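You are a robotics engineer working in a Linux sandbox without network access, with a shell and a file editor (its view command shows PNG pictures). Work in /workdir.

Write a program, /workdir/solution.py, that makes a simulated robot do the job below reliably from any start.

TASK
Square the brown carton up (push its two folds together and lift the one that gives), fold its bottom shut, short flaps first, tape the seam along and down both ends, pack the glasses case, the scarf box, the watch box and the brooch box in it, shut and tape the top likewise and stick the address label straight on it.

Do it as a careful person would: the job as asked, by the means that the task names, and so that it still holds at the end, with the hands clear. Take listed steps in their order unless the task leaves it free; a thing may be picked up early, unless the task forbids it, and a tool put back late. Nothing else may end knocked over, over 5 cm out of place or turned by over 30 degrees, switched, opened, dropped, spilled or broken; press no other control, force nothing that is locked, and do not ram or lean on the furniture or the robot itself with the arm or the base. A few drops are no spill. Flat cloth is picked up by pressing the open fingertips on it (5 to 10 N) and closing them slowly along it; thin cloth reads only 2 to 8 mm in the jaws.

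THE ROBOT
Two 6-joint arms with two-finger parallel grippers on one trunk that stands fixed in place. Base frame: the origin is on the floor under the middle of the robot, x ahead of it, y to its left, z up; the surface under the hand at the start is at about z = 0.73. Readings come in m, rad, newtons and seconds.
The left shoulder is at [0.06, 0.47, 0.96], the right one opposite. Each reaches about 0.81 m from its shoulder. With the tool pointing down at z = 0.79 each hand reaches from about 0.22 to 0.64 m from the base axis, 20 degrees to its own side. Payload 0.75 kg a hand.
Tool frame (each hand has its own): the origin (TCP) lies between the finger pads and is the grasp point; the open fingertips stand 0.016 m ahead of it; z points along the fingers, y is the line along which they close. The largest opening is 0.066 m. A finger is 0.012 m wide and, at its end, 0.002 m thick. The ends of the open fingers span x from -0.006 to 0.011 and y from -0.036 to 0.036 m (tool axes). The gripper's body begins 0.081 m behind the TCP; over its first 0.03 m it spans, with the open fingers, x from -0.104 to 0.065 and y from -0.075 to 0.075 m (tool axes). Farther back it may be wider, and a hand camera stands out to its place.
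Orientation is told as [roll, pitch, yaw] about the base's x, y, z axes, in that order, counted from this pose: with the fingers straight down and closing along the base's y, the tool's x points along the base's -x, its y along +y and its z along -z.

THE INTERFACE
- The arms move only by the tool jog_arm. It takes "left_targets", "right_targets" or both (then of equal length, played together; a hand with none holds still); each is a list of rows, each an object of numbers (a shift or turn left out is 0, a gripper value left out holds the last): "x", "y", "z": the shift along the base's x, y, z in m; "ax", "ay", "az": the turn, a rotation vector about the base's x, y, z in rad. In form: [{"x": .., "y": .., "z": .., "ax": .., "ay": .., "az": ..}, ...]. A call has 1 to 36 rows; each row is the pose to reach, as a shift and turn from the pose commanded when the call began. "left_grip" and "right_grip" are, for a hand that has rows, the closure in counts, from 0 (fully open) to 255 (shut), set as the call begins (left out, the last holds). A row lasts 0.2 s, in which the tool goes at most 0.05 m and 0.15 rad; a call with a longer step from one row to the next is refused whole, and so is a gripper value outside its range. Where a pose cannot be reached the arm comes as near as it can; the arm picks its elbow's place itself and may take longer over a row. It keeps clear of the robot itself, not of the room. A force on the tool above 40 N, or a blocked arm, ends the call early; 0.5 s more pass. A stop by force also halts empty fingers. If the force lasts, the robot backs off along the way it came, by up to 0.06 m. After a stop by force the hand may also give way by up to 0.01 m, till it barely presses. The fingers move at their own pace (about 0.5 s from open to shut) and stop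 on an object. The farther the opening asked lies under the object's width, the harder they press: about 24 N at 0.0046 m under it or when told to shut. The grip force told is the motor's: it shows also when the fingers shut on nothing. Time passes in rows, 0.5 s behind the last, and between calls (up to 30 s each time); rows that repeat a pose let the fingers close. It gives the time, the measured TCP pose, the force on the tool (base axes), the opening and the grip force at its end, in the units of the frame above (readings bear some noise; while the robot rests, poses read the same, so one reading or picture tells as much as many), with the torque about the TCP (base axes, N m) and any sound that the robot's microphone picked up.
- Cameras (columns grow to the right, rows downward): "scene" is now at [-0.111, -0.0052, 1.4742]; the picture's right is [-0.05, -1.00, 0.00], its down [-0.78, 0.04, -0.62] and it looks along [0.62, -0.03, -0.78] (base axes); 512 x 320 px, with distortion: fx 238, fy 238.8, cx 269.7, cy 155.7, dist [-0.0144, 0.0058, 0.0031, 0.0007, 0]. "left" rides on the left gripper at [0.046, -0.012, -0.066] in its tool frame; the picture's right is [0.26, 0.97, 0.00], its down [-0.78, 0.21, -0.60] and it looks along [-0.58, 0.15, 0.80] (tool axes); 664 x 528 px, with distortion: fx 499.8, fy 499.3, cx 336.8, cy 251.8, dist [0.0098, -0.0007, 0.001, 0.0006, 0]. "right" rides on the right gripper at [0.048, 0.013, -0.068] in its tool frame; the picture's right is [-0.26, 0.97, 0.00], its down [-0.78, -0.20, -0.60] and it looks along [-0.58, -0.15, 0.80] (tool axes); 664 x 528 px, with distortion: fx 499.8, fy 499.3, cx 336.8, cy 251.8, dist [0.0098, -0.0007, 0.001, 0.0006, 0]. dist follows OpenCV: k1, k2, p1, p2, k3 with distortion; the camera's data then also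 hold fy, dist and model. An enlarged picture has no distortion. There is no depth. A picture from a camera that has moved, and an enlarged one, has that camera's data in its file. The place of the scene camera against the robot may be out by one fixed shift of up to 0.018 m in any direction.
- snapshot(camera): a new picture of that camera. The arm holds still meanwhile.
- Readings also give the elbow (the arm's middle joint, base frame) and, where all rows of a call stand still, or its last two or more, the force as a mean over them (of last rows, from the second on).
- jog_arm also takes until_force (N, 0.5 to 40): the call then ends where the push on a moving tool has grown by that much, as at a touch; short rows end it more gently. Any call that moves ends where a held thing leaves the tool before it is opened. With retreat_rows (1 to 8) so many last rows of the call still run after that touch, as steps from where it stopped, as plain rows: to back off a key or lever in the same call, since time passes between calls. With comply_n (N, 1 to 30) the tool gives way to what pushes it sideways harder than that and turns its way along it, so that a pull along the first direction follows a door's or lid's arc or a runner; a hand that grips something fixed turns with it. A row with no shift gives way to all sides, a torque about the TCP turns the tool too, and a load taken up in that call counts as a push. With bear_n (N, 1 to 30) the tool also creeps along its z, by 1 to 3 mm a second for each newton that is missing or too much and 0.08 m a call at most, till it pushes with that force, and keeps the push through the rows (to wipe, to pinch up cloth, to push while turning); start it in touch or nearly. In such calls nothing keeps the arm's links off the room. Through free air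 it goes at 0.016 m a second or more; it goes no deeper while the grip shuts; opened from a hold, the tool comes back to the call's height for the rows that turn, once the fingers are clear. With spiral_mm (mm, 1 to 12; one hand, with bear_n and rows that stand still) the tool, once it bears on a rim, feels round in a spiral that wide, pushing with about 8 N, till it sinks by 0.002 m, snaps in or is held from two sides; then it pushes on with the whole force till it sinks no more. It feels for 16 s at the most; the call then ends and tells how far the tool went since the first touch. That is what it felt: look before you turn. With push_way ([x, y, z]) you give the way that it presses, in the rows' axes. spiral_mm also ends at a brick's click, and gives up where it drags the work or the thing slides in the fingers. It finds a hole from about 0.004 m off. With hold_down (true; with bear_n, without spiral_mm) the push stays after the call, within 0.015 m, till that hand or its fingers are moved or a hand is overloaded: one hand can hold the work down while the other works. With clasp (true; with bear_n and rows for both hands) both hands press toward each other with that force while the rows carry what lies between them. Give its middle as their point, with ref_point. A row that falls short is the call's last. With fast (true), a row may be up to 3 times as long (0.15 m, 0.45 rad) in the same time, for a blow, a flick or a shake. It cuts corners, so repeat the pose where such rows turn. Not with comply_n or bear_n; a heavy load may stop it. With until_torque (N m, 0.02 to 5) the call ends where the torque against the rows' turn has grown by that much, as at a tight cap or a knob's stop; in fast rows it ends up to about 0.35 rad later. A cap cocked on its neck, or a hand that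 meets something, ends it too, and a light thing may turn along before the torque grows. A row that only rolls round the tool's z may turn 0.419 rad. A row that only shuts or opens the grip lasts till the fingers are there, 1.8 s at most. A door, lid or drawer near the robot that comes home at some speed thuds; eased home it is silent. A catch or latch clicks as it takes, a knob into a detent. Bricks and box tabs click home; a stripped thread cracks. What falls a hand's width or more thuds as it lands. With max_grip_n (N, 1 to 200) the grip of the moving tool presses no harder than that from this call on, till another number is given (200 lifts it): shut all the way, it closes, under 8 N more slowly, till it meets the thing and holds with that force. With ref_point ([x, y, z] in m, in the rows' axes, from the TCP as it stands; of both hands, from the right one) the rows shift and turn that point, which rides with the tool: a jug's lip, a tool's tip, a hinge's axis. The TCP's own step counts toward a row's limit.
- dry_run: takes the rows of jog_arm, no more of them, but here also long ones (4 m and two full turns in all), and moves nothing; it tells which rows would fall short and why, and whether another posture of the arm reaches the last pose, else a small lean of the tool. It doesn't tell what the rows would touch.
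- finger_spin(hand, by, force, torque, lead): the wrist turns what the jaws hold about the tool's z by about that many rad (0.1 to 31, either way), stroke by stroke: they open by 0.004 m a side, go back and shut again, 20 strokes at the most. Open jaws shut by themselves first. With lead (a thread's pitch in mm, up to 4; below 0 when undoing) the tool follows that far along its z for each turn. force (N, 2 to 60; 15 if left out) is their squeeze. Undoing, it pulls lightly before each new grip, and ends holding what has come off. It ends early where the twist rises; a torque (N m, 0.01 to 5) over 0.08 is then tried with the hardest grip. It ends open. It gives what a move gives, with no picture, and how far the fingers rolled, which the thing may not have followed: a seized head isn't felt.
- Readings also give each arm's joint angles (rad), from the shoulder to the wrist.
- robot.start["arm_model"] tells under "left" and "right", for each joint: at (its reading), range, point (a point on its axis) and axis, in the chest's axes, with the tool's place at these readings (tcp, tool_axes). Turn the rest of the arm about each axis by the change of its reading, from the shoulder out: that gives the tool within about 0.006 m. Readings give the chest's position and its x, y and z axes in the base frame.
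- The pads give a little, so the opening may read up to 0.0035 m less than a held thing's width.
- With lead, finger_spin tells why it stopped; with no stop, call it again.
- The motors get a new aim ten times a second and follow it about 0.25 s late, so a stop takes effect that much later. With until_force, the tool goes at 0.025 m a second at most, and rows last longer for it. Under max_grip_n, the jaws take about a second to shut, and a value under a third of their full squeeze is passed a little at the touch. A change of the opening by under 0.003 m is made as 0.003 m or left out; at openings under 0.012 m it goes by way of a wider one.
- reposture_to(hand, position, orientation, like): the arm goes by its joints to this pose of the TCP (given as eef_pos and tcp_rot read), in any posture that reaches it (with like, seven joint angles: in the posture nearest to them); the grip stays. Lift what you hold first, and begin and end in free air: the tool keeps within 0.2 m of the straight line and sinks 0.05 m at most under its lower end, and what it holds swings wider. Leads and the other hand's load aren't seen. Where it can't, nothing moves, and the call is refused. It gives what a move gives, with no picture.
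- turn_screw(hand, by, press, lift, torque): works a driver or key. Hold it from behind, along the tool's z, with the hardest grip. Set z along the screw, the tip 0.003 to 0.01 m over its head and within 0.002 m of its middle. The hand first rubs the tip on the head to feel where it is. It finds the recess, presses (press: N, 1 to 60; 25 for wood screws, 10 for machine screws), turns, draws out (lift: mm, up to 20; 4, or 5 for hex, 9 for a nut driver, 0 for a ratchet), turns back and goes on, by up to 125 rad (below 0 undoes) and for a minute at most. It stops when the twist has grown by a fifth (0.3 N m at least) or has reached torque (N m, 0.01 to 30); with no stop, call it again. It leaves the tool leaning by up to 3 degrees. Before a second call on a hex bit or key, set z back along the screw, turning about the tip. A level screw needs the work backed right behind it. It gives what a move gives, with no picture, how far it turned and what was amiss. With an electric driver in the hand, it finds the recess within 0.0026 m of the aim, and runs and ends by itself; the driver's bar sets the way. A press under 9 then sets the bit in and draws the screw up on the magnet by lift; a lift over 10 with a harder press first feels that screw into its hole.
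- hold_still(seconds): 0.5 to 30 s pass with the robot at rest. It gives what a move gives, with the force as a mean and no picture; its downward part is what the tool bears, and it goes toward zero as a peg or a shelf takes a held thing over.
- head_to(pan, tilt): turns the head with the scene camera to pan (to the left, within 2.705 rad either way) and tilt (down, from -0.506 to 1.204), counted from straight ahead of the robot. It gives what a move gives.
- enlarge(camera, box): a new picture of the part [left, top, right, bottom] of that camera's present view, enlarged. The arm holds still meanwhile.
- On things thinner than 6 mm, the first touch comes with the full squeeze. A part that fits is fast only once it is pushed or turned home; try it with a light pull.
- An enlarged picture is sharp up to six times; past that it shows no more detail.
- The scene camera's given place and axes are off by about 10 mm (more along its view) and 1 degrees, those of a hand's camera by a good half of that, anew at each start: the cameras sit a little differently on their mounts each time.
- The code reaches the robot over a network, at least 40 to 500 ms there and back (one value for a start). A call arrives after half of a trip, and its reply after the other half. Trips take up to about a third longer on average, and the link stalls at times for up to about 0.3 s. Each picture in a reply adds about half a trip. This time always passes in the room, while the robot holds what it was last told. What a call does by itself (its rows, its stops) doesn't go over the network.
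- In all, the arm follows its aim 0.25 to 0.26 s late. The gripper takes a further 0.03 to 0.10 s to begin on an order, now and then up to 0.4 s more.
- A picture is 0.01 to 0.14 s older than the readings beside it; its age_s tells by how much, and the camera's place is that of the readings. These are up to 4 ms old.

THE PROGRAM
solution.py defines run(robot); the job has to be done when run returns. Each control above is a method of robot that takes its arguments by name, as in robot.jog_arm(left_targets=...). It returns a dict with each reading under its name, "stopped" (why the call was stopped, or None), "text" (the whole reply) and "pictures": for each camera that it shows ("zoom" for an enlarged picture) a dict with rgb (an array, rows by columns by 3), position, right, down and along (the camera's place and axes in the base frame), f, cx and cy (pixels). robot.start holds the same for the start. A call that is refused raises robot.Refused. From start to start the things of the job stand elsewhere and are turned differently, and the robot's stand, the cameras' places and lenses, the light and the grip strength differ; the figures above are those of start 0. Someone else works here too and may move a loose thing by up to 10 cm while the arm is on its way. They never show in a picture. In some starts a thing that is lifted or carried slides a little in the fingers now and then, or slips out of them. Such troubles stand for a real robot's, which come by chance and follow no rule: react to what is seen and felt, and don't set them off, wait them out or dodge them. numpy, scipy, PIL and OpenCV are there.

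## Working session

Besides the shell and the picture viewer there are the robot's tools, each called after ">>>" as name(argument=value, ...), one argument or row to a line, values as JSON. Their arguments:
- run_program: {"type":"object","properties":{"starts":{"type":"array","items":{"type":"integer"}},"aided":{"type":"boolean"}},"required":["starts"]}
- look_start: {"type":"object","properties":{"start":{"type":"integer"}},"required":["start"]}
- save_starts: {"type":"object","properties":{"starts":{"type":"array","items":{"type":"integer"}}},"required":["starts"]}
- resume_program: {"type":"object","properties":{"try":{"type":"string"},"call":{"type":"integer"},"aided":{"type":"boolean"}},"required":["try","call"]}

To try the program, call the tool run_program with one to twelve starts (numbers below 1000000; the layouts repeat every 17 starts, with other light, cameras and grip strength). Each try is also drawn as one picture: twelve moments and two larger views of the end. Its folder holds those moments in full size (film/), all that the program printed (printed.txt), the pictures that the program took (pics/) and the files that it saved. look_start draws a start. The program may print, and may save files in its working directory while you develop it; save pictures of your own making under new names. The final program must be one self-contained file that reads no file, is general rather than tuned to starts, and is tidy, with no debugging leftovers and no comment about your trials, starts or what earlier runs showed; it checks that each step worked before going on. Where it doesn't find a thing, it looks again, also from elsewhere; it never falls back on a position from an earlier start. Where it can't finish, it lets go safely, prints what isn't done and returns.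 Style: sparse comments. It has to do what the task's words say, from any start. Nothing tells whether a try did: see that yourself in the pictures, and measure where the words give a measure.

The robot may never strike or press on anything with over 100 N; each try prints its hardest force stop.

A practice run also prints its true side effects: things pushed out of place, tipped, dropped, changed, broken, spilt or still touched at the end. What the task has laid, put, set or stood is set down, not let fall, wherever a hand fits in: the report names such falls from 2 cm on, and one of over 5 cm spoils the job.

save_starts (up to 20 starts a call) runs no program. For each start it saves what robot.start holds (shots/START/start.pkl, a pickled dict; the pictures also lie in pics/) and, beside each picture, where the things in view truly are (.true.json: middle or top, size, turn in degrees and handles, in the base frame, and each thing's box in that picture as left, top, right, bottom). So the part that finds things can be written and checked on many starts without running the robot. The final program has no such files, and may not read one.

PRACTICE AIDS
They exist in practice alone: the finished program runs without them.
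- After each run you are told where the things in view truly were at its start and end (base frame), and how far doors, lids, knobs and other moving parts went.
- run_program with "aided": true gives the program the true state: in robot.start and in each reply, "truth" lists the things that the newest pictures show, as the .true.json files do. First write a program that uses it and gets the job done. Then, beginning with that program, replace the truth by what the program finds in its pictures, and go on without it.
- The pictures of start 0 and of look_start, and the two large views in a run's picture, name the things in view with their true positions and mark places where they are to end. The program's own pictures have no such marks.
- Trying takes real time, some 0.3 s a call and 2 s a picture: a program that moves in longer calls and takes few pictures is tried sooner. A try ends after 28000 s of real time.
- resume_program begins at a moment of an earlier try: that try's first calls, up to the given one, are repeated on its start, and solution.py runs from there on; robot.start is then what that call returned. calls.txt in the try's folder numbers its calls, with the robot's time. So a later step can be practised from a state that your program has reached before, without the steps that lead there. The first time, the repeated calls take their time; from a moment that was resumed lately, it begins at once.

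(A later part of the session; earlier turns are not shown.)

```bash
cd /workdir; cat src/10_geometry.py src/20_rig.py
```

```text
"""Squares, folds, tapes, packs and labels a carton with two arms."""
import contextlib
import itertools

import cv2
import numpy as np
from scipy.optimize import least_squares
from scipy.spatial.transform import Rotation

HANDS = ("left", "right")
SIDE = {"left": 1, "right": -1}
TABLE = 0.73
FULL = 0.066
X, Y, Z = np.eye(3)
DOWN = np.diag([-1.0, 1.0, -1.0])
rad = np.radians


class Failed(Exception):
    """A step did not work and trying again has not helped."""


def vec(*a):
    return np.array(a[0] if len(a) == 1 else a, float)


def norm(v):
    return float(np.linalg.norm(v))


def unit(v):
    return vec(v) / norm(v)


def wrap(a, period=2 * np.pi):
    return (a + period / 2) % period - period / 2


def heading(a):
    return vec(np.cos(a), np.sin(a), 0)


def bearing(v):
    return float(np.arctan2(v[1], v[0]))


def turn(v):
    return Rotation.from_rotvec(v).as_matrix()


def rotvec(R):
    return Rotation.from_matrix(R).as_rotvec()


def spin(axis, a):
    """Rotation matrices about base axis 0, 1 or 2."""
    a = np.asarray(a, float)
    R = np.zeros(a.shape + (3, 3))
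    i, j = (axis + 1) % 3, (axis + 2) % 3
    R[..., axis, axis] = 1
    R[..., i, i] = R[..., j, j] = np.cos(a)
    R[..., j, i] = np.sin(a)
    R[..., i, j] = -np.sin(a)
    return R


def rx(a):
    return spin(0, a)


def ry(a):
    return spin(1, a)


def rz(a):
    return spin(2, a)


def facing(z, x):
    """Tool axes with the fingers along z and the tool's x as near x as can be."""
    z = unit(z)
    x = unit(x - z * (x @ z))
    return np.c_[x, np.cross(z, x), z]


def slanted(way, degrees):
    """Downward, leaning by so many degrees toward a level way."""
    return unit(way) * np.sin(rad(degrees)) - Z * np.cos(rad(degrees))


def tip_at(point, R):
    return point - 0.016 * R[:, 2], R


def between(a, b, t):
    return a[0] + (b[0] - a[0]) * t, turn(rotvec(b[1] @ a[1].T) * t) @ a[1]


# Arm kinematics

LOWER = vec(-3.0, -1.8, 0.035, -2.92, 0.15, -2.92)
UPPER = vec(3.0, 1.2217, 3.106, 2.92, 2.199, 2.92)
STIFFNESS = vec(62, 220, 200, 20, 40, 15)
SAG = vec(0, 0.035, 0.03, 0.07, 0.035, 0)
FRICTION = vec(2.4, 0, 4.4, 3.3, 4.3, 3) / 1000
LOAD_FRICTION = vec(0, 0.027, 0.0086, 0, 0, 0)
UPPER_ARM = vec(0.0595, 0, 0.3)


def shoulder(hand):
    return vec(0.06, 0.47 * SIDE[hand], 0.96)


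def chain(hand, q):
    """TCP, tool axes, elbow and wrist for one or many sets of joint angles."""
    q, s = np.asarray(q), -SIDE[hand]
    R = rz(s * q[..., 0]) @ ry(q[..., 1])
    elbow = shoulder(hand) + R @ UPPER_ARM
    R = R @ ry(q[..., 2])
    wrist = elbow + 0.3 * R[..., 2]
    R = R @ rz(s * q[..., 3]) @ ry(q[..., 4]) @ rz(s * q[..., 5])
    return wrist + 0.2 * R[..., 2], R, elbow, wrist


def forward(hand, q):
    return chain(hand, q)[:2]


def inverse(hand, p, R):
    """Joint angles for a pose; the arm is stretched toward one that is too far."""
    w = p - 0.2 * R[:, 2] - shoulder(hand)
    link, kink = norm(UPPER_ARM), np.arctan2(UPPER_ARM[0], UPPER_ARM[2])
    bend = np.arccos(np.clip((w @ w - link ** 2 - 0.09) / (0.6 * link), -1, 1))
    lean = np.arctan2(norm(w[:2]), w[2]) - np.arctan2(0.3 * np.sin(bend), link + 0.3 * np.cos(bend))
    M = (rz(bearing(w)) @ ry(lean + bend)).T @ R
    s = -SIDE[hand]
    return vec(s * bearing(w), lean - kink, bend + kink, s * np.arctan2(M[1, 2], M[0, 2]),
               np.arccos(np.clip(M[2, 2], -1, 1)), s * np.arctan2(M[2, 1], -M[2, 0]))


def slack(hand, pose):
    """How far, in rad, the nearest joint is from its end or the arm from being stretched."""
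    q = inverse(hand, *pose)
    return min((q - LOWER).min(), (UPPER - q).min(), (q[2] - 0.33) / 2)


def levers(hand, q, local):
    """How a point on the tool moves with each joint."""
    p, R = forward(hand, q + np.eye(7, 6) * 1e-5)
    points = p + R @ local
    return (points[:6] - points[6]) / 1e-5


def pressing(hand, pose, force, point):
    """The pose to command so that the soft arm, held at this pose, exerts this force at a point."""
    q = inverse(hand, *pose)
    return forward(hand, q + levers(hand, q, pose[1].T @ (point - pose[0])) @ force / STIFFNESS)


# Clearance: the arm is a set of balls, the room a set of upright boxes

HAND_BALLS = vec([(0, s * y, z, r) for s in (-1, 1) for y, z, r in
                  ((0.028, 0.006, 0.012), (0.034, -0.02, 0.018), (0.04, -0.05, 0.026), (0.05, -0.1, 0.03))]
                 + [(0, 0, -0.1, 0.035), (-0.05, 0, -0.1, 0.03), (-0.08, 0, -0.1, 0.028),
                    (0.046, 0, -0.072, 0.024), (0, 0, -0.15, 0.042), (0, 0, -0.2, 0.042)])


def balls(hand, q, load=()):
    p, R, elbow, wrist = chain(hand, np.atleast_2d(q))
    local = np.vstack([HAND_BALLS, *load])
    t = np.linspace(0, 0.85, 6)[:, None]
    centres = np.concatenate([p[:, None] + np.einsum("nij,kj->nki", R, local[:, :3]),
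                              elbow[:, None] + t * (wrist - elbow)[:, None]], 1)
    return centres, np.r_[local[:, 3], np.full(len(t), 0.04)]


def block(centre, yaw, half_x, half_y, top):
    return vec(centre[0], centre[1], yaw, half_x, half_y, top)


def gap_to_blocks(centres, radii, blocks):
    b = vec(blocks)
    d = centres[..., None, :2] - b[:, :2]
    c, s = np.cos(b[:, 2]), np.sin(b[:, 2])
    out = np.stack([abs(d[..., 0] * c + d[..., 1] * s) - b[:, 3], abs(d[..., 1] * c - d[..., 0] * s) - b[:, 4],
                    centres[..., None, 2] - b[:, 5]])
    gap = np.linalg.norm(np.maximum(out, 0), axis=0) + np.minimum(out.max(0), 0)
    return (gap.min(-1) - radii).min(-1)


def hand_points(opening):
    """The hand in finer detail than its balls."""
    fingers = [(x, s * (opening / 2 + 0.001 + min(0.46 * d, 0.026)), 0.016 - d, 0.001) for d in (0, 0.012, 0.025, 0.04, 0.055, 0.065)
               for x in (-0.41 * d, 0.004, 0.009 + 0.2 * d + 0.007 * (d > 0.06)) for s in (-1, 1)]
    body = [(x, y, -0.082, 0.01) for x in (-0.012, 0.012) for y in np.linspace(-0.066, 0.066, 5)]
    return np.vstack([fingers, body, (0.054, 0, -0.085, 0.02), (-0.05, 0, -0.11, 0.025), (-0.085, 0, -0.105, 0.024), HAND_BALLS[-2:]])


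def clearance(hand, pose, blocks, points=hand_points(FULL)):
    centres, radii = balls(hand, inverse(hand, *pose))
    centres = np.vstack([pose[0] + points[:, :3] @ pose[1].T, centres[0, len(HAND_BALLS):]])
    return gap_to_blocks(centres, np.r_[points[:, 3], radii[len(HAND_BALLS):]], blocks)


def gap_between(a, b):
    d = np.linalg.norm(a[0][:, :, None] - b[0][:, None], axis=-1) - a[1][:, None] - b[1]
    return d.min((1, 2))


def joint_line(points, step):
    out = [points[0][None]]
        n = int(abs(b - a).max() / step) + 1
        out.append(a + (b - a) * np.arange(1, n + 1)[:, None] / n)
    return np.vstack(out)


# Cameras

class View:
    """A picture with the place and axes (right, down, along) of its camera."""

    shares, weight = None, 1.0

    def __init__(self, picture):
        self.rgb = np.ascontiguousarray(picture["rgb"], np.uint8)
        self.place = vec(picture["position"])
        u, _, v = np.linalg.svd(np.c_[picture["right"], picture["down"], picture["along"]])
        self.axes = u @ v
        self.focal = vec(picture["f"], picture.get("fy", picture["f"]))
        self.middle = vec(picture["cx"], picture["cy"])
        self.dist = vec(picture.get("dist", np.zeros(5)))

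    def pixel(self, points):
        d = (np.asarray(points, float) - self.place) @ self.axes
        x, y = np.moveaxis(np.clip(d[..., :2] / np.maximum(d[..., 2:], 1e-3), -2, 2), -1, 0)
        k1, k2, p1, p2, k3 = self.dist
        r = x * x + y * y
        g = 1 + k1 * r + k2 * r ** 2 + k3 * r ** 3
        bent = [x * g + 2 * p1 * x * y + p2 * (r + 2 * x * x), y * g + 2 * p2 * x * y + p1 * (r + 2 * y * y)]
        return np.stack(bent, -1) * self.focal + self.middle

    def sees(self, points, margin=2):
        uv = self.pixel(points)
        return ((uv > margin) & (uv < vec(self.rgb.shape[1::-1]) - 1 - margin)).all(-1)

    def sample(self, grid, image=None):
        uv = self.pixel(grid).astype(np.float32)
        return cv2.remap(self.rgb if image is None else image, uv[..., 0], uv[..., 1], cv2.INTER_LINEAR)


def plane(origin, down, right, rows, cols):
    return origin + np.arange(rows)[:, None, None] * down + np.arange(cols)[:, None] * right


# Motion

ROOM = {"table": block((0, 0), 0, 3, 3, TABLE), "platform": block((-0.81, 0), 0, 1, 1, 0.85),
        "mast": block((-1, 0), 0, 1, 0.25, 2),
        "left base": block((0.06, 0.47), 0, 0.06, 0.06, 0.98), "right base": block((0.06, -0.47), 0, 0.06, 0.06, 0.98)}
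PARK = {"left": (vec(0.32, 0.5, 1.02), DOWN), "right": (vec(0.3, -0.64, 1.02), DOWN)}


class Rig:
    """Moves the arms in true coordinates and takes pictures with corrected cameras."""

    def __init__(self, robot):
        self.robot, self.now = robot, robot.start
        self.offset = {h: np.zeros(6) for h in HANDS}
        self.askew = {c: np.zeros(6) for c in HANDS + ("scene",)}
        self.sent = {h: self.reading(h) for h in HANDS}
        self.aim = dict(self.sent)
        self.trim = {h: np.zeros(6) for h in HANDS}
        self.drift = {h: np.zeros(6) for h in HANDS}
        self.weight = {h: (0.0, np.zeros(3)) for h in HANDS}
        self.unsure = set(HANDS)
        self.load = {h: () for h in HANDS}
        self.blocks = dict(ROOM, unseen=block((0, 0), 0, 3, 3, 0.82), back=block((1.66, 0), 0, 1, 3, 0.98))
        self.mount, self.overview, self.table_tint, self.things = {}, None, {}, {}
        self.rise, self.edge, self.rips, self.gun, self.home = np.zeros(3), 0.2, 0, None, None
        for h in HANDS:
            view, (p, R) = View(robot.start["pictures"][h]), self.reading(h)
            self.mount[h] = R.T @ (view.place - p), R.T @ view.axes

    def reading(self, hand):
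        return vec(self.now[hand + "_eef_pos"]), Rotation.from_euler("xyz", self.now[hand + "_tcp_rot"]).as_matrix() @ DOWN

    def joints(self, hand):
        return np.delete(vec(self.now[hand + "_joint angles"]), 2) + self.offset[hand]

    def pose(self, hand):
        p, R = forward(hand, self.joints(hand))
        return p + self.rise, R

    def tip(self, hand):
        p, R = self.pose(hand)
        return p + 0.016 * R[:, 2]

    def width(self, hand):
        return self.now[hand + "_gripper_width"]

    def allowance(self, hand, q):
        """What the joints must be told beyond their aim, for their offsets, sag and friction."""
        lift = levers(hand, q, vec(-0.02, 0, -0.1))[:, 2]
        newtons, point = self.weight[hand]
        return (SAG * lift + newtons * levers(hand, q, point)[:, 2] / STIFFNESS + self.trim[hand] - self.offset[hand]
                + (FRICTION + LOAD_FRICTION * abs(lift)) * self.drift[hand])

    def adopt(self, hand):
        """Takes the read pose as the commanded one."""
        self.sent[hand], self.aim[hand] = self.reading(hand), self.pose(hand)
        self.trim[hand], self.drift[hand] = np.zeros(6), np.zeros(6)

    def follow(self, ways, speed=0.03, swing=0.12, rest=0, grips=None, **options):
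        """Leads the hands through equally long lists of poses. Tells why they stopped early, if they did."""
        def split(starts, ends, length, angle):
            n = 1 + int(max(max(norm(b[0] - a[0]) / length, norm(rotvec(b[1] @ a[1].T)) / angle) for a, b in zip(starts, ends)))
            return [[between(a, b, (i + 1) / n) for a, b in zip(starts, ends)] for i in range(n)]

        def told(hand, pose):
            q = inverse(hand, *pose)
            if slack(hand, pose) < -0.1:
                raise Failed(f"the {hand} hand cannot reach {pose[0].round(2)}")
            self.drift[hand] = np.clip(self.drift[hand] + (q - inverse(hand, *self.aim[hand])) / 0.003, -1, 1)
            self.aim[hand] = pose
            p, R = forward(hand, q + self.allowance(hand, q))
            return forward(hand, np.clip(inverse(hand, p - self.rise, R), np.minimum(LOWER, -UPPER), UPPER - 0.003))

        steps = [[self.sent[h] for h in ways]]
        for poses in zip(*ways.values()):
            for step in split([self.aim[h] for h in ways], poses, speed, swing):
                steps += split(steps[-1], [told(h, pose) for h, pose in zip(ways, step)], 0.0495, 0.149)
        rows = dict(zip(ways, map(list, zip(*steps))))
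        rows = {h: r[1:] + r[-1:] * rest for h, r in rows.items()}
        for h, opening in (grips or {}).items():
            options[h + "_grip"] = int(round(255 * (1 - np.clip(opening / 0.066, 0, 1))))
        while any(rows.values()):
            n = min(next((i for i, (_, R) in enumerate(r) if i == 36 or norm(rotvec(R @ self.sent[h][1].T)) > 2.8), len(r))
                    for h, r in rows.items())
            for h, r in rows.items():
                p0, R0 = self.sent[h]
                options[h + "_targets"] = [dict(zip(("x", "y", "z", "ax", "ay", "az"), np.r_[p - p0, rotvec(R @ R0.T)].tolist()))
                                           for p, R in r[:n]]
            self.now = self.robot.jog_arm(**options)
            self.rips += sum(line.count("rip") for line in self.now["text"].splitlines() if line.startswith("heard"))
            why = self.now["stopped"] or ("out of reach" if "out of reach" in self.now["text"] else None)
            if why:
                for h in ways:
                    self.adopt(h)
                    self.unsure.add(h)
                if "until_force" not in options:
                    raise Failed(why)
                return why
            for h, r in rows.items():
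                self.sent[h], rows[h] = r[n - 1], r[n:]
        return None

    def lead(self, steps, **options):
        return self.follow({h: [step[h] for step in steps] for h in HANDS}, **options)

    def line(self, hand, *poses, grip=None, **options):
        return self.follow({hand: poses}, grips=None if grip is None else {hand: grip}, **options)

    def shift(self, hand, by, **options):
        return self.line(hand, (self.aim[hand][0] + by, self.aim[hand][1]), **options)

    def grip(self, hand, opening, rest=3, **options):
        self.line(hand, self.aim[hand], grip=opening, rest=rest, **options)
        return self.width(hand)

    def settle(self, *hands, within=0.002):
        """Takes out what is left between the aimed and the reached pose."""
        for _ in range(3):
            off = [h for h in hands if norm(self.aim[h][0] - self.pose(h)[0]) > within
                   or norm(rotvec(self.aim[h][1] @ self.pose(h)[1].T)) > 12 * within]
            if not off:
                return
            for h in off:
                miss = inverse(h, *self.aim[h]) - inverse(h, *self.pose(h))
                self.trim[h] = np.clip(self.trim[h] + miss, -0.05, 0.05)
                self.drift[h] = np.clip(self.drift[h] + miss / 0.003, -1, 1)
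            self.follow({h: [self.aim[h]] for h in off}, rest=1)

    def effort(self, ways):
        """The force with which hands push these ways, judged by how far they stay behind."""
        lag = sum((self.aim[h][0] - self.pose(h)[0]) @ way for h, way in ways.items())
        return lag / sum((pressing(h, self.aim[h], way, self.tip(h))[0] - self.aim[h][0]) @ way for h, way in ways.items())

    def resync(self, hand):
        """After a stop the commanded pose is not known exactly, so it is set anew."""
        told = self.reading(hand)
        try:
            self.now = self.robot.reposture_to(hand=hand, position=told[0].tolist(), orientation=list(self.now[hand + "_tcp_rot"]),
                                               like=list(self.now[hand + "_joint angles"]))
        except self.robot.Refused:
            return
        self.adopt(hand)
        self.sent[hand] = told
        self.unsure.discard(hand)

    def route(self, hand, goal, beside):
        other = HANDS[1 - HANDS.index(hand)]
        still = balls(other, beside, self.load[other])
        start = inverse(hand, *self.aim[hand])

        def gaps(q):
            moving = balls(hand, q, self.load[hand])
            return np.minimum(gap_to_blocks(*moving, list(self.blocks.values())), gap_between(moving, still))

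        ends, rng = gaps(vec(start, goal)) - 0.004, np.random.default_rng(0)
        if gap_between(balls(hand, goal, self.load[hand]), still)[0] < -0.01:
            return None
        up = vec(0, -0.25, 0, 0, 0, 0)
        tries = [[start + up * a, goal + up * b] for a, b in ((0, 0), (0, 1), (1, 0), (1, 1), (2, 1), (1, 2), (2, 2))]
        for spread in np.linspace(0.1, 0.9, 500):
            tries.append([start + (goal - start) * t + up + rng.normal(0, spread, 6) for t in (0.25, 0.75)])
        for vias in tries:
            q = joint_line([start, *[v if norm(v - e) == 0 else np.clip(v, LOWER + 0.12, UPPER - 0.12)
                                     for v, e in zip(vias, (start, goal))], goal], 0.035)
            need = np.minimum(np.minimum(ends[0] + 0.08 * abs(q - start).max(1), ends[1] + 0.08 * abs(q - goal).max(1)), 0.02)
            if q[:, 2].min() > min(0.33, start[2], goal[2]) - 0.01 and (gaps(q) > need).all():
                return q
        return None

    def travel(self, goals, pace=1.0, grips=None, **options):
        """Brings hands to poses through free air, by their joints."""
        for h in self.unsure & set(goals):
            self.resync(h)
        for order in (list(goals), list(goals)[::-1])[:len(goals)]:
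            at, routes = {h: inverse(h, *self.aim[h]) for h in HANDS}, {}
            for h in order:
                at[h] = inverse(h, *goals[h])
                routes[h] = self.route(h, at[h], at[HANDS[1 - HANDS.index(h)]])
                self.trim[h] = np.zeros(6)
            if all(q is not None for q in routes.values()):
                break
        else:
            raise Failed("no free way for the " + " and ".join(goals) + " arm")
        n, timed = 1, {}
        for h, q in routes.items():
            p, R = forward(h, q)
            cost = np.max([np.linalg.norm(np.diff(p, axis=0), axis=1) / 0.04, abs(np.diff(q, axis=0)).max(1) / 0.17,
                           Rotation.from_matrix(R[1:] @ R[:-1].transpose(0, 2, 1)).magnitude() / 0.13], 0)
            timed[h] = np.r_[0, np.cumsum(cost + 1e-9)] / pace
            n = max(n, int(timed[h][-1]) + 1)
        rows = {h: np.c_[tuple(np.interp(np.linspace(0, t[-1], n + 1)[1:], t, c) for c in routes[h].T)] for h, t in timed.items()}
        together = len(rows) == 1 or gap_between(*[balls(h, rows[h], self.load[h]) for h in HANDS]).min() > 0.02
        for group in [list(rows)] if together else [[h] for h in rows]:
            why = self.follow({h: list(zip(*forward(h, rows[h]))) for h in group}, speed=0.05, swing=0.15, rest=1,
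                              grips={h: g for h, g in (grips or {}).items() if h in group}, **options)
            if why:
                return why
        return None

    def go(self, hand, pose, grip=None, **options):
        return self.travel({hand: pose}, grips=None if grip is None else {hand: grip}, **options)

    def park(self, *hands):
        away = {h: PARK[h] for h in hands if norm(self.aim[h][0] - PARK[h][0]) > 0.03}
        if away:
            self.travel(away)

    def withdraw(self, *hands):
        """Eases off, lets go and backs the hands away along their fingers and upward, as far as they easily can."""
        for h in hands:
            self.resync(h)
            self.load[h], self.weight[h] = (), (0.0, np.zeros(3))
        for h in hands:
            p, R = self.aim[h]
            away = max(((p - R[:, 2] * back + Z * up, R) for back, up in ((0.04, 0.05), (0.07, 0), (0, 0.06), (0.03, 0))),
                       key=lambda pose: min(slack(h, pose), 0.02))
            with contextlib.suppress(Failed):
                self.grip(h, min(self.width(h) + 0.012, FULL), max_grip_n=200)
                self.line(h, away, speed=0.015)
        self.park(*hands)

    def others(self, *names):
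        return [b for name, b in self.blocks.items() if name not in names]

    def camera(self, name, given, offset=None, askew=None):
        """Where a camera truly is. Given is its told place and axes or, on a hand, the arm's read joints."""
        e = self.askew[name] if askew is None else askew
        if name == "scene":
            return given[0] + e[:3] + self.rise, turn(e[3:]) @ given[1]
        p, R = forward(name, given + (self.offset[name] if offset is None else offset))
        return p + R @ (self.mount[name][0] + e[:3]) + self.rise, R @ turn(e[3:]) @ self.mount[name][1]

    def corrected(self, name, picture):
        view = View(picture)
        view.name, view.given = name, (view.place, view.axes)
        if name != "scene":
            R = view.axes @ self.mount[name][1].T
            view.given = inverse(name, view.place - R @ self.mount[name][0], R)
        view.place, view.axes = self.camera(name, view.given)
        return view

    def look(self, name):
        return self.corrected(name, self.robot.snapshot(camera=name)["pictures"][name])

    def zoom(self, point, times):
        """An enlarged picture of the scene camera round a point."""
        if self.overview is None:
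            self.overview = self.look("scene")
        size = vec(self.overview.rgb.shape[1::-1])
        half = size / times / 2
        uv = np.clip(self.overview.pixel(point), half, size - 1 - half)
        reply = self.robot.enlarge(camera="scene", box=[int(v) for v in np.r_[uv - half, uv + half]])
        return self.corrected("scene", reply["pictures"]["zoom"])

    def glances(self, point, times, free=()):
        """Ever wider pictures of a place, then with the free hands out of the way, then from these hands."""
        yield self.zoom(point, times)
        yield self.zoom(point, times * 0.65)
        if free:
            self.park(*free)
            yield self.zoom(point, times * 0.8)
            yield self.zoom(point, 1.8)
        for hand in free:
            view = self.peer(hand, point, [point + vec(dx, SIDE[hand] * dy, up) for dx, dy, up in
                                           ((0, 0.15, 0.33), (-0.1, 0.25, 0.3), (-0.15, 0, 0.3))])
            self.park(hand)
            if view:
                yield view

    def search(self, what, spot, point, times, free=()):
        for view in self.glances(point, times, free):
            found = spot(view)
            if found:
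                return found
        raise Failed(f"the {what} is not seen as it should be")

    def peer(self, hand, target, places):
        """A picture of a point from the first of these camera places that the hand can take."""
        for place in places:
            poses = [(place - R @ self.mount[hand][0], R) for R in (facing(target - place, heading(a) + 0.01 * Z) @ self.mount[hand][1].T
                                                                    for a in np.linspace(0, 2 * np.pi, 24, endpoint=False))]
            poses.sort(key=lambda pose: abs(inverse(hand, *pose)[5]) * 0.05 - min(slack(hand, pose), 0.25))
            for pose in poses[:12]:
                if slack(hand, pose) > 0.05 and gap_to_blocks(*balls(hand, inverse(hand, *pose)), list(self.blocks.values()))[0] > 0.02:
                    self.go(hand, pose)
                    return self.look(hand)
        return None
```

```bash
cd /workdir; cat src/30_calibration.py src/40_seeing.py
```

```text
# Calibration: joint offsets and camera mounts from what all three cameras see of the table

SURVEY = {"left": vec((0.11, -0.28, 2.42, 1.01, 1.16, -0.3), (1.33, 0.92, 0.89, -1.2, 1.72, -1.37),
                      (1.33, -0.1, 2.16, -1.02, 1.24, -0.49), (1.03, 0.3, 1.93, -1.6, 0.4, -0.43),
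                      (0.45, 0.44, 1.44, 0.97, 0.75, 2.37), (1.12, 0.69, 0.96, 0.1, 1.03, 1.13)),
          "right": vec((0.27, 0.72, 1.27, 1.14, 1.66, 0.23), (0.22, -0.51, 2.61, 1.64, 0.7, 0.59),
                       (-0.1, 0.04, 1.79, 0.41, 1.62, -0.64), (0.82, 0.27, 1.62, -0.2, 0.86, -1.31),
                       (1.17, 0.93, 0.92, -1.23, 1.67, -1.93), (1.38, 0.33, 1.81, -1.51, 0.72, -2.12))}


def survey(rig, shift):
    rig.now = rig.robot.head_to(pan=-0.15, tilt=0.87)
    rig.park(*HANDS)
    views = [rig.zoom(vec(0.48, y, TABLE), 3.3) for y in (0.12, -0.33)]
    for hand in HANDS:
        for q in SURVEY[hand]:
            rig.go(hand, forward(hand, q - shift * vec(0, 1, 0, 0, 0, 0)), grip=FULL)
            views.append(rig.look(hand))
        rig.park(hand)
    return views


def landmarks(view):
    """Spots of a picture, found in its view from above: their rays in camera axes, places and descriptors."""
    grid = plane(vec(0.8, 0.45, 0.745), -X * 0.001, -Y * 0.001, 600, 1100)
    grey = view.sample(grid, cv2.cvtColor(view.rgb, cv2.COLOR_RGB2GRAY))
    usable = view.sees(grid, 6) & (np.linalg.norm(grid - view.place, axis=-1) < view.focal[0] * 0.0016)
    grey = np.clip(grey * (150 / max(np.median(grey[usable]), 20)), 0, 255).astype(np.uint8)
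    usable = cv2.erode(usable.astype(np.uint8), np.ones((11, 11), np.uint8))
    sift = cv2.SIFT_create(900, contrastThreshold=0.008)
    spots = {k.pt: k for k in sift.detect(grey, usable) if k.size < 22}
    for k in spots.values():
        k.angle = 0
    spots, looks = sift.compute(grey, list(spots.values()))
    if not spots:
        return np.zeros((0, 3)), np.zeros((0, 3)), np.zeros((0, 128))
    uv = vec([k.pt for k in spots]) - 0.25
    places = grid[0, 0] - 0.001 * (uv[:, 1:] * X + uv[:, :1] * Y)
    rays = (places - view.place) @ view.axes
    return rays / np.linalg.norm(rays, axis=1)[:, None], places, np.sqrt(looks / looks.sum(1)[:, None])


def match_views(views):
    """Pairs of rays that may show the same spot, as view numbers and rays."""
    found = [landmarks(v) for v in views]
    pairs = []
    for i, (rays_a, places_a, looks_a) in enumerate(found):
        for j, (rays_b, places_b, looks_b) in enumerate(found[:i]):
            if min(len(rays_a), len(rays_b)) < 3 or views[i].name == views[j].name == "scene":
                continue
            d = np.sqrt(np.maximum(2 - 2 * looks_a @ looks_b.T, 0))
            d[np.linalg.norm(places_a[:, None, :2] - places_b[:, :2], axis=-1) > 0.09] = 0.7
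            best, two = d.argmin(1), np.partition(d, 1, axis=1)
            for a in np.flatnonzero((two[:, 0] < 0.75 * two[:, 1]) & (two[:, 0] < 0.42) & (d.argmin(0)[best] == np.arange(len(best)))):
                pairs.append(((i, a), (j, best[a])))
    return found, pairs


def calibrate(rig, views):
    """Fits the offsets. Gives the places of the spots that agree."""
    found, pairs = match_views(views)
    spread = np.r_[[0.015, 0.012, 0.012, 0.04, 0.03, 0.06] * 2, ([0.005] * 3 + [0.01] * 3) * 2, [0.015] * 3, [0.02] * 3]

    def unpack(x):
        x = (x * spread).reshape(5, 6)
        return dict(zip(HANDS, x[:2])), dict(zip(HANDS + ("scene",), x[2:]))

    def misses(x, track, view, ray):
        offset, askew = unpack(x)
        cameras = [rig.camera(v.name, v.given, offset.get(v.name), askew[v.name]) for v in views]
        origin = vec([c[0] for c in cameras])[view]
        way = np.einsum("nij,nj->ni", vec([c[1] for c in cameras])[view], ray)
        across = np.eye(3) - way[:, :, None] * way[:, None]
        lhs, rhs = np.tile(np.diag([0, 0, 1e-4]), (track.max() + 1, 1, 1)), np.tile(1e-4 * 0.75 * Z, (track.max() + 1, 1))
        np.add.at(lhs, track, across)
        np.add.at(rhs, track, np.einsum("nij,nj->ni", across, origin))
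        points = np.linalg.solve(lhs, rhs[..., None])[track, :, 0]
        return np.einsum("nij,nj->ni", across, points - origin), points

    def listed(tracks):
        rows = [(t, i, found[i][0][a]) for t, spots in enumerate(tracks) for i, a in spots]
        return [np.array(column) for column in zip(*rows)]

    def agreeing(tracks, x, limit, band):
        data = listed(tracks)
        miss, points = misses(x, *data)
        bad = set(data[0][(np.linalg.norm(miss, axis=1) > limit) | (abs(points[:, 2] - 0.775) > band)])
        return [t for k, t in enumerate(tracks) if k not in bad]

    def fit(tracks, x, scale):
        data = listed(tracks)

        def residuals(x):
            miss = misses(x, *data)[0] / scale
            size = (miss ** 2).sum(1, keepdims=True) + 1e-12
            return np.r_[(miss * np.sqrt(np.log1p(size) / size)).ravel() * 0.5, x]
        return least_squares(residuals, x, max_nfev=12).x

    x = np.zeros(len(spread))
    for limit, band, scale in ((0.02, 0.12, 0.004), (0.006, 0.08, 0.0015), (0.002, 0.07, 0.0007)):
        kept = agreeing(pairs, x, limit, band) if pairs else []
        if len(kept) < 60:
            return None
        x = fit(kept, x, scale)
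    group = {}
    for a, b in agreeing(pairs, x, 0.001, 0.065):
        joined = group.get(a, {a}) | group.get(b, {b})
        group.update(dict.fromkeys(joined, joined))
    tracks = agreeing([sorted(t) for t in {frozenset(t) for t in group.values()}], x, 0.003, 0.065)
    x = fit(tracks, x, 0.0006)
    rig.offset, rig.askew = unpack(x)
    realign(rig, views)
    return misses(x, *listed(tracks))[1]


def realign(rig, views):
    for h in HANDS:
        rig.aim[h] = rig.pose(h)
    for view in views + [rig.overview]:
        view.place, view.axes = rig.camera(view.name, view.given)


def level(rig, views, spots, tops):
    """Raises the frame so that the spots on these blocks' tops are as high as they should be."""
    errors = []
    for top in tops:
        local = (spots - vec(top[0], top[1], top[5])) @ rz(top[2])
        errors += list(local[(abs(local) < (top[3], top[4], 0.012)).all(1), 2])
    if len(errors) > 20:
        rig.rise = -Z * np.median(errors)
        realign(rig, views)


# Seeing: a thing is a set of convex parts, and it is where their outline covers most of its colour

# log(red / green) and log(blue / green), counted from those of the table
TINTS = {"table": (0, 0), "carton": (0.1, -0.12), "tape": (0.31, -0.68), "red": (0.9, 0.1), "white": (-0.13, 0.21),
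         "glasses case": (-0.86, 0.18), "scarf box": (0.02, -0.69), "watch box": (-0.36, 0.61), "brooch box": (0.19, 0.28)}


def tint(rgb):
    r, g, b = np.moveaxis(np.log(rgb.astype(np.float32) + 4), -1, 0)
    return np.stack([r - g, b - g, np.maximum(np.maximum(r, g), b)], -1)


def table_tint(views):
    """The table is the palest of the large warm areas."""
    grid = plane(vec(0.3, -0.6, TABLE), X * 0.006, Y * 0.006, 65, 170)
    t = np.vstack([tint(v.sample(grid)[v.sees(grid)]) for v in views])
    t = t[(abs(t[:, 0] - 0.18) < 0.2) & (abs(t[:, 0] - t[:, 1] - 0.5) < 0.3) & (t[:, 2] > 4.3)]
    warmth = t[:, 0] - t[:, 1]
    mode = np.percentile(warmth, 25)
    for _ in range(6):
        near = abs(warmth - mode) < 0.07
        mode = np.median(warmth[near])
    return np.median(t[near], 0)


def evidence(rig, view, colours, against=None):
    """For each pixel: 1 for these colours, -1 for those against them and 0 for the rest, the robot and the floor."""
    if view.shares is None:
        t = tint(cv2.GaussianBlur(view.rgb, (0, 0), 0.7)) - rig.table_tint[view.name]
        d = np.linalg.norm(t[:, :, None, :2] - vec(list(TINTS.values())).astype(np.float32), axis=-1)
        shares = np.exp((d.min(-1, keepdims=True) - d) / 0.04)
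        shares /= shares.sum(-1, keepdims=True)
        # Grain and shade leave this mix of the two tints alone, so it tells card from table.
        card = 0.5 + 0.5 * np.tanh((cv2.GaussianBlur(t[..., 0] + 0.45 * t[..., 1], (0, 0), 1) - 0.023) / 0.011)
        shares[..., :2] = shares[..., :2].sum(-1, keepdims=True) * np.dstack([1 - card, card])
        grey = (d[..., list(TINTS).index("white")] < 0.25) & (t[..., 2] < -0.6)
        dark = cv2.dilate((grey | (t[..., 2] < -1.5)).astype(np.uint8), np.ones((3, 3), np.uint8))
        view.shares = dict(zip(TINTS, np.moveaxis(shares * (1 - dark[..., None]), -1, 0)))
        for pale in ("table", "white"):
            view.shares[pale] *= np.clip((t[..., 2] + 0.8) / 0.25, 0, 1)
    against = [c for c in TINTS if c not in colours] if against is None else against
    found = sum(view.shares[c] for c in colours) - sum(view.shares[c] for c in against)
    if "carton" in colours:
        x = np.linspace(rig.edge + 0.002, rig.edge - 0.15, 2)
        found[outline(view, [vec([(a, b, TABLE) for a in x for b in (-0.7, 0.4)])]) > 0] = 0
    return found.astype(np.float32)


def outline(view, parts):
    mask = np.zeros(view.rgb.shape[:2], np.uint8)
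    uv = np.round(view.pixel(np.vstack(parts)) * 16).astype(np.int32)
    for points in np.split(uv, np.cumsum([len(p) for p in parts])[:-1]):
        cv2.fillConvexPoly(mask, cv2.convexHull(points), 1, shift=4)
    return mask


def fit(layers, start, spread, rounds=18, stay=0.0):
    """Layers are (view, evidence, shape). Gives the shapes' parameters that cover most evidence."""
    def worth(x):
        parts = {shape: shape(x) for _, _, shape in layers}
        total = 0.0
        for view, found, shape in layers:
            total += cv2.sumElems(cv2.copyTo(found, outline(view, parts[shape])))[0] * view.weight
        return total - stay * (((x - start) / spread) ** 2).sum()

    start, spread, rng = vec(start), vec(spread), np.random.default_rng(0)
    mean, scatter = start, np.eye(len(start))
    weights = np.log(12.5 / np.arange(1, 13)) / np.log(12.5 / np.arange(1, 13)).sum()
    for _ in range(rounds):
        steps = rng.standard_normal((20 + len(start), len(start))) @ np.linalg.cholesky(scatter).T
        steps = np.vstack([steps, -steps])
        best = steps[np.argsort([-worth(mean + s * spread) for s in steps])[:12]]
        mean, scatter = mean + weights @ best * spread, 0.35 * scatter + 0.65 * (best.T * weights) @ best
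    return mean


def likeness(view, found, parts):
    """How well an outline and the evidence agree, from 0 to 1, and which share of the outline is in view."""
    inside = outline(view, parts)
    reach = 2 * int(np.sqrt(inside.sum()) * 0.08 + 2) + 1
    ring = cv2.dilate(inside, np.ones((reach, reach), np.uint8)) > inside
    hit, miss, spill = found[inside > 0].clip(0).sum(), -found[inside > 0].clip(None, 0).sum(), found[ring].clip(0).sum()
    return hit / (hit + miss + spill + 1), (hit + miss) / (inside.sum() + 1) * view.sees(np.vstack(parts), 0).mean()


def edge_match(view, found, parts):
    """Which share of an outline has the colour just inside and not just outside, and which share of it can be judged."""
    pixels = view.focal[0] / norm(np.vstack(parts).mean(0) - view.place)
    inside = outline(view, parts)
    depth = (cv2.distanceTransform(inside, cv2.DIST_L2, 3) - cv2.distanceTransform(1 - inside, cv2.DIST_L2, 3)) / pixels
    votes = (found * np.sign(depth))[(abs(depth) > 0.003) & (abs(depth) < 0.012)]
    return votes.clip(0).sum() / (abs(votes).sum() + 1), abs(votes).sum() / (len(votes) + 1) * view.sees(np.vstack(parts), 0).mean()


def patches(view, found, height, least):
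    """The middles, at this height, of the patches of a colour that are at least so many square metres large."""
    mask = cv2.morphologyEx((found > 0.3).astype(np.uint8), cv2.MORPH_OPEN, np.ones((3, 3), np.uint8))
    _, _, stats, middles = cv2.connectedComponentsWithStats(mask)
    out = []
    for area, uv in sorted(zip(stats[1:, 4], middles[1:].tolist()), reverse=True):
        ray = view.axes @ np.r_[(uv - view.middle) / view.focal, 1]
        depth = (height - view.place[2]) / ray[2]
        if depth > 0 and area * (depth / view.focal[0]) ** 2 > least:
            out.append(view.place + ray * depth)
    return out


def prism(corners, *offsets):
    return np.vstack([vec(corners) + o for o in offsets])


def slab(middle, yaw, length, width, low, high):
    corners = [middle[:2] + (heading(yaw) * a * length + heading(yaw + np.pi / 2) * b * width)[:2] / 2 for a in (-1, 1) for b in (-1, 1)]
    return prism(np.c_[corners, np.zeros(4)], Z * low, Z * high)


def table_edge(rig, view):
    """How near the table comes, as far as it is seen."""
    grid = plane(vec(0.15, -0.55, TABLE), X * 0.002, Y * 0.01, 130, 100)
    bright = tint(view.rgb)[..., 2] - rig.table_tint[view.name][2] > -0.45
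    bare = view.sample(grid, evidence(rig, view, ["table"]) * bright) > 0.3
    share = (bare & view.sees(grid)).sum(1) / np.maximum(view.sees(grid).sum(1), 1)
    return 0.15 + 0.002 * np.argmax(share > 0.3)
```

```bash
cd /workdir; cat src/45_things.py
```

```text
# The things of the job

LONG, SHORT, WALL, FLAP, BOARD = 0.24, 0.17, 0.101, 0.085, 0.0035
SIZES = {"glasses case": (0.145, 0.05, 0.036), "scarf box": (0.125, 0.052, 0.03),
         "watch box": (0.066, 0.054, 0.04), "brooch box": (0.05, 0.05, 0.028), "address label": (0.114, 0.076, 0.075)}
ITEMS = list(SIZES)[:4]
CARTON = "carton", "flaps"
FLAT, SQUARE = rad(2), rad(90)
CORNERS = vec([(a, b, c) for a in (-1, 1) for b in (-1, 1) for c in (-1, 1)])
RING = vec([heading(a) for a in np.arange(24) * np.pi / 12])


def rounded(half, radius):
    return np.vstack([CORNERS * (half - radius * cut) for cut in (*(1 - np.eye(3)), *(0.3 + 0.7 * np.eye(3)))])


class Sleeve:
    """The carton lying on its front wall: that wall's middle, the bearing of its left fold and how far it is opened."""

    name = "carton"

    def __init__(self, middle, yaw, angle):
        self.middle, self.yaw, self.angle = vec(middle[0], middle[1], TABLE), yaw, angle
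        self.left, self.axis = heading(yaw), heading(yaw - np.pi / 2)
        self.rise = SHORT * (Z * np.sin(angle) - self.left * np.cos(angle))
        self.centre = self.middle + self.rise / 2 + Z * BOARD

    def parts(self):
        low = [self.middle + self.left * s * (LONG / 2 + BOARD * np.sin(self.angle)) for s in (-1, 1)]
        return [prism(low + [p + self.rise + Z * 2 * BOARD for p in low], *[self.axis * s * (WALL / 2 + FLAP) for s in (-1, 1)])]

    def blocks(self):
        half = (LONG + abs(self.rise @ self.left)) / 2 + BOARD
        return dict.fromkeys(CARTON, block(self.centre, self.yaw, half, WALL / 2 + FLAP, TABLE + self.rise[2] + 2 * BOARD))

    def skin(self):
        """Points on its end walls and along its upper ridge."""
        return vec([self.middle + self.left * a * LONG / 2 + self.rise * t + self.axis * s * (WALL / 2 + FLAP) + Z * BOARD
                    for s in np.linspace(-1, 1, 10) for a, t in [(a, t) for a in (-1, 1) for t in (0, 0.2, 0.4, 0.7, 1)] + [(0, 0), (0, 1)]])


class Box:
    """The carton standing with an end up: middle, bearing of its long side and height of its rim.

    Its flaps, ahead, left, behind and right, are bent inward by so many degrees."""

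    name = "carton"

    def __init__(self, middle, yaw, rim, flaps=(0, 0, 0, 0)):
        self.middle, self.yaw, self.rim, self.flaps = vec(middle[0], middle[1], 0), yaw, rim, vec(flaps)
        self.along, self.across = heading(yaw), heading(yaw + np.pi / 2)

    def at(self, along, across, up=0.0):
        return self.middle + self.along * along + self.across * across + Z * (self.rim + up)

    def near_yaw(self, yaw):
        halves = int(round((yaw - self.yaw) / np.pi))
        return Box(self.middle, self.yaw + halves * np.pi, self.rim, np.roll(self.flaps, 2 * halves))

    def bent(self, short, long):
        return Box(self.middle, self.yaw, self.rim, (short, long, short, long))

    def folded(self, angles):
        return Box(self.middle, self.yaw, self.rim, [angles.get(k, a) for k, a in enumerate(self.flaps)])

    def parts(self):
        parts = [slab(self.middle, self.yaw, LONG + 2 * BOARD, SHORT + 2 * BOARD, TABLE, self.rim)]
        for k, a in enumerate(rad(self.flaps)):
            out, side = heading(self.yaw + k * np.pi / 2), heading(self.yaw + (k + 1) * np.pi / 2)
            depth, width = ((LONG, SHORT), (SHORT, LONG))[k % 2]
            hinge = self.at(0, 0, 0.004 * (k % 2 - 1)) + out * depth / 2
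            edge = prism([hinge + side * s * (width / 2 - 0.002) for s in (-1, 1)], 0, BOARD * (out * np.cos(a) + Z * np.sin(a)))
            parts.append(prism(edge, 0, FLAP * (Z * np.cos(a) - out * np.sin(a))))
        return parts

    def blocks(self):
        a = rad(self.flaps)
        tops, out = FLAP * np.cos(np.clip(a, -1, np.pi / 2)) + 0.005, FLAP * np.sin(np.clip(-a, 0, 1)) + 0.005
        return {"carton": block(self.middle, self.yaw, LONG / 2 + out[::2].max(), SHORT / 2 + 0.005, self.rim + tops.max()),
                "flaps": block(self.middle, self.yaw, LONG / 2 + 0.005, SHORT / 2 + out[1::2].max(), self.rim + tops[1::2].max())}


class Item:
    """A thing that lies on the table with its long side along yaw; for the label, on its feeder."""

    def __init__(self, name, middle, yaw, size=None):
        self.name, self.middle, self.yaw, self.size = name, vec(middle[0], middle[1], TABLE), yaw, size or SIZES[name]
        self.length, self.width, self.height = self.size
        self.period = np.pi / 2 if self.length == self.width else np.pi

    def moved(self, middle, yaw):
        return Item(self.name, middle, yaw, self.size)

    def skin(self):
        spots = vec([(u * self.length / 2, v * self.width / 2, 0.01) for u in np.linspace(-1, 1, 9) for v in (-1, 0, 1)])
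        return self.middle + spots @ rz(self.yaw).T

    def parts(self, grow=0.0):
        half = vec(self.length, self.width, self.height * (self.name in ITEMS)) / 2 + grow
        points = rounded(half, 0.012) if self.name == "glasses case" else CORNERS * half
        return [self.middle + Z * (self.height - half[2] + grow) + points @ rz(self.yaw).T]

    def block(self, grow=0.0):
        return block(self.middle, self.yaw, self.length / 2 + grow, self.width / 2 + grow, TABLE + self.height + grow)

    def blocks(self):
        if self.name in ITEMS:
            return {self.name: self.block()}
        return {self.name: self.block(0.004), "feeder": block(self.middle + heading(self.yaw) * 0.026, self.yaw, 0.06, 0.06, TABLE + self.height)}


# The tape gun's axes: u from handle to roller, v toward the roll, w along the roller; its origin is in the roller.

ROLLER = 0.0125
GUN_ROLL = prism(vec(-0.106, 0.061, 0) + 0.052 * RING, Z * 0.0245, -Z * 0.0245)
GUN_ROLLER = prism(ROLLER * RING[::2], Z * 0.024, -Z * 0.024)
GUN_HUB = vec(-0.106, 0.061, 0.024) + 0.0365 * RING
GUN_HANDLE = vec(-0.231, 0.037, 0) + rounded(vec(0.064, 0.011, 0.016), 0.004)


class Gun:
    """The tape gun lying on its side."""

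    name = "tape gun"

    def __init__(self, origin, yaw):
        self.origin, self.yaw = vec(origin[0], origin[1], TABLE + 0.029), yaw
        self.middle = self.origin + rz(yaw) @ vec(-0.17, 0.045, 0)

    def parts(self, *which):
        return [self.origin + p @ rz(self.yaw).T for p in which or (GUN_ROLL, GUN_HANDLE)]

    def blocks(self):
        return {name: block(self.origin + rz(self.yaw) @ vec(u, v, 0), self.yaw + a, du, dv, TABLE + top) for name, u, v, a, du, dv, top in
                (("roll", -0.106, 0.061, 0, 0.053, 0.036, 0.058), ("roll's sides", -0.106, 0.061, 0, 0.036, 0.053, 0.058),
                 ("nose", -0.03, 0.022, -0.5, 0.05, 0.022, 0.058), ("handle", -0.231, 0.037, 0, 0.064, 0.012, 0.046))}


def carton_evidence(rig, view):
    return evidence(rig, view, ["carton"], ["table", "white"])


def spot_sleeve(rig, view, angles):
    """Fits the lying carton, flat or beginning at these angles, and takes the best fit."""
    def build(x):
        return Sleeve(x, x[2], max(x[3], FLAT) if angle > FLAT else FLAT)

    found, best, score = carton_evidence(rig, view), None, 0.84
    for angle in angles:
        for p in patches(view, found, TABLE + SHORT / 2 * np.sin(angle), 0.015)[:1]:
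            sleeve = build(fit([(view, found, lambda x: build(x).parts())],
                               (p[0], p[1] + SHORT / 2 * np.cos(angle), np.pi / 2, angle), (0.02, 0.02, 0.25, 0.25), 26))
            match, seen = edge_match(view, found, sleeve.parts())
            if match > score and seen > 0.3:
                best, score = sleeve, match + 0.01
        if score > 0.975:
            break
    return best


def spot_box(rig, views, guess, free):
    """Fits the carton's place and the free flaps, first near the guess and then farther off."""
    def build(x):
        flaps = guess.flaps.copy()
        flaps[free] = x[3:]
        return Box(x, x[2], guess.rim, flaps)

    def shape(x):
        return build(x).parts()

    layers = [(view, carton_evidence(rig, view), shape) for view in views]
    x = np.r_[guess.middle[:2], guess.yaw, guess.flaps[free]]
    for reach in (0.008, 0.03, 0.008):
        x = fit(layers, x, np.r_[reach, reach, reach * 6, np.full(len(free), 8)], 18 + 2 * len(free), stay=8)
        if min(edge_match(*layers[0][:2], shape(x)) - vec(0.83, 0.3)) > 0:
            return build(x)
    return None


def item_evidence(rig, view, name):
    """The item's colour, with the print on it filled in."""
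    if name in ITEMS:
        found = evidence(rig, view, [name], ["table", "carton", "white"]) - 0.3 * evidence(rig, view, set(ITEMS) - {name}, [])
    else:
        bright = tint(view.rgb)[..., 2] > rig.table_tint[view.name][2] - 0.25
        found = np.where((evidence(rig, view, ["white"]) > 0) & bright, 1, -1).astype(np.float32)
    size = 2 * int(0.004 * view.focal[0] / (view.place[2] - TABLE)) + 3
    own = (found > 0.3).astype(np.uint8)
    return np.where(cv2.morphologyEx(own, cv2.MORPH_CLOSE, np.ones((size, size), np.uint8)) > own, np.float32(1), found)


def fit_item(view, found, guess, reach=0.005, stay=0.0):
    """The item, how well it fits and how much of it is seen, and by how much its size seems off."""
    def shape(x):
        return guess.moved(x, x[2]).parts(x[3])

    x = fit([(view, found, shape)], (*guess.middle[:2], guess.yaw, 0), (reach, reach, 24 * reach, 0.001), stay=stay)
    return guess.moved(x, x[2]), likeness(view, found, shape(x)), abs(x[3])


def spot_item(rig, view, name):
    """Finds the best fit among the patches of the item's colour; failing a good one, also for the item on its side."""
    found, (length, width, height) = item_evidence(rig, view, name), SIZES[name]
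    best, score = None, 0.8
    for size in [(length, width, height), (length, height, width)][:1 + (name in ITEMS)]:
        for p in patches(view, found, TABLE + size[2] * (0.7 if name in ITEMS else 1), length * width * 0.3)[:6]:
            guess = max((Item(name, p, a, size) for a in np.arange(-8, 8) * np.pi / 16),
                        key=lambda i: (found * outline(view, i.parts())).sum())
            item, (alike, seen), misfit = fit_item(view, found, guess)
            middle = outline(view, [slab(item.middle, item.yaw, 0.02, 0.02, TABLE + size[2], TABLE + size[2])]) > 0
            solid = name != "glasses case" or (middle.any() and found[middle].mean() > 0.7)
            if solid and seen > 0.6 and misfit < (0.003 if name in ITEMS else 0.005) and alike - 20 * misfit > score:
                best, score = item.moved(item.middle, wrap(item.yaw, np.pi)), alike - 20 * misfit
        if score > 0.91:
            break
        score += 0.03
    return best


def gun_layers(rig, view, place):
    return [(view, evidence(rig, view, ["red", "tape"]), lambda x: place(x, GUN_ROLL, GUN_HANDLE)),
            (view, evidence(rig, view, ["red"]), lambda x: place(x, GUN_HUB, GUN_HANDLE))]


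def spot_gun(rig, view, guess=None):
    def build(x):
        return Gun(x[:2] + (rz(x[2]) @ vec(0.17, -0.045, 0))[:2], x[2])

    layers = gun_layers(rig, view, lambda x, *which: build(x).parts(*which))
    if guess:
        starts = [(*guess.middle[:2], guess.yaw)]
    else:
        reds = patches(view, layers[1][1], TABLE + 0.045, 0.001)[:4]
        starts = [(*(a + b)[:2] / 2, bearing(a - b) - 0.19) for a in reds for b in reds if 0.08 < norm(a - b) < 0.17]
    for start in starts:
        x = fit(layers, start, (0.006, 0.006, 0.06))
        if min(min(likeness(v, found, shape(x)) - vec(0.8, 0.3)) for v, found, shape in layers) > 0:
            return build(x)
    return None


def spot_clutter(rig, view, known):
    """Blocks round whatever else is on the table: low things, and the upright leaflets at the back."""
    rest = 1 - cv2.dilate(outline(view, known), np.ones((7, 7), np.uint8))
    bare = evidence(rig, view, ["table", "carton"]) > 0.2
    grid = plane(vec(rig.edge + 0.02, -0.56, TABLE + 0.008), X * 0.004, Y * 0.004, int((0.95 - rig.edge) / 0.004), 280)
    taken = (view.sample(grid, (rest * ~bare).astype(np.uint8)) > 0) & view.sees(grid)
    taken = cv2.morphologyEx(taken.astype(np.uint8), cv2.MORPH_OPEN, np.ones((3, 3), np.uint8))
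    blocks = {}
    for k, contour in enumerate(cv2.findContours(taken, cv2.RETR_EXTERNAL, cv2.CHAIN_APPROX_SIMPLE)[0]):
        (col, row), (width, depth), angle = cv2.minAreaRect(contour)
        tall = contour[:, 0, 1].max() == len(taken) - 1
        if width * depth > 60:
            blocks[f"clutter {k}"] = block(grid[0, 0] + 0.004 * vec(row, col, 0), -rad(angle), depth * 0.002, width * 0.002,
                                           TABLE + (0.26 if tall else 0.028))
    return blocks


def keep(rig, thing):
    rig.blocks.update(thing.blocks())
    rig.things[thing.name] = thing
    return thing


def find_sleeve(rig, point, angles, free=()):
    return keep(rig, rig.search("carton", lambda view: spot_sleeve(rig, view, angles), point, 2.6, free))


def find_box(rig, guess, flaps=(), free=()):
    return keep(rig, rig.search("carton", lambda view: spot_box(rig, [view], guess, list(flaps)), guess.at(0, 0, -0.03), 2.4, free))


def find_item(rig, name, point=vec(0.43, 0.13, TABLE), free=()):
    rough = rig.search(name, lambda view: spot_item(rig, view, name), point, 3, free)
    return keep(rig, spot_item(rig, rig.zoom(rough.middle + Z * rough.height, 6), name) or rough)


def find_gun(rig, point=vec(0.45, -0.55, TABLE), free=()):
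    return keep(rig, rig.search("tape gun", lambda view: spot_gun(rig, view), point, 3.2, free))


def review_items(rig):
    """Brings the places of the items that still lie on the table up to date, as far as they are in view."""
    view = rig.zoom(vec(0.45, 0.1, TABLE), 2.8)
    for name in set(ITEMS) & set(rig.things):
        keep(rig, spot_item(rig, view, name) or rig.things[name])


def apart(a, b):
    """How far a thing's outline has moved."""
    return norm(a.middle - b.middle) + 0.08 * abs(wrap(a.yaw - b.yaw, np.pi))


def approach(thing, hover, find, within=0.006):
    """Brings the hands over a thing and looks again, until it is still where they are."""
    hover(thing)
    for _ in range(4):
        before, thing = thing, find(thing)
        hover(thing)
        if apart(before, thing) < within:
            return thing
    raise Failed("the thing does not stay where it is seen")


def take_stock(rig):
    """Calibrates the arms and cameras, and finds everything on the table."""
    views, spots = [], None
    for shift in (0, 0.12):
        views += survey(rig, shift)
        spots = calibrate(rig, views)
        if spots is not None:
            break
    else:
        raise Failed("the cameras do not agree on what they see")
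    rig.table_tint = {name: table_tint([v for v in views if v.name == name]) for name in rig.askew}
    view = rig.zoom(vec(0.45, -0.02, TABLE), 1.7)
    rig.edge = table_edge(rig, view)
    sleeve = find_sleeve(rig, vec(0.43, -0.22, TABLE), (FLAT, SQUARE), HANDS)
    things = [rig.search(name, lambda v: spot_item(rig, v, name), vec(0.45, 0.13, TABLE), 2.8, HANDS) for name in SIZES]
    logo = block(sleeve.middle - sleeve.left * SHORT, sleeve.yaw, 0.075, 0.03, TABLE + 0.0135)
    level(rig, views + [view], spots, [logo] + [t.block() for t in things])
    things = [keep(rig, t) for t in things] + [find_sleeve(rig, sleeve.centre, (FLAT, SQUARE), HANDS), find_gun(rig, free=HANDS)]
    feeder = rig.blocks["feeder"]
    known = [p for t in things for p in t.parts()] + [slab(feeder, feeder[2], 0.125, 0.125, TABLE, feeder[5])]
    rig.blocks.update(spot_clutter(rig, view, known))
    del rig.blocks["unseen"], rig.blocks["back"]
```

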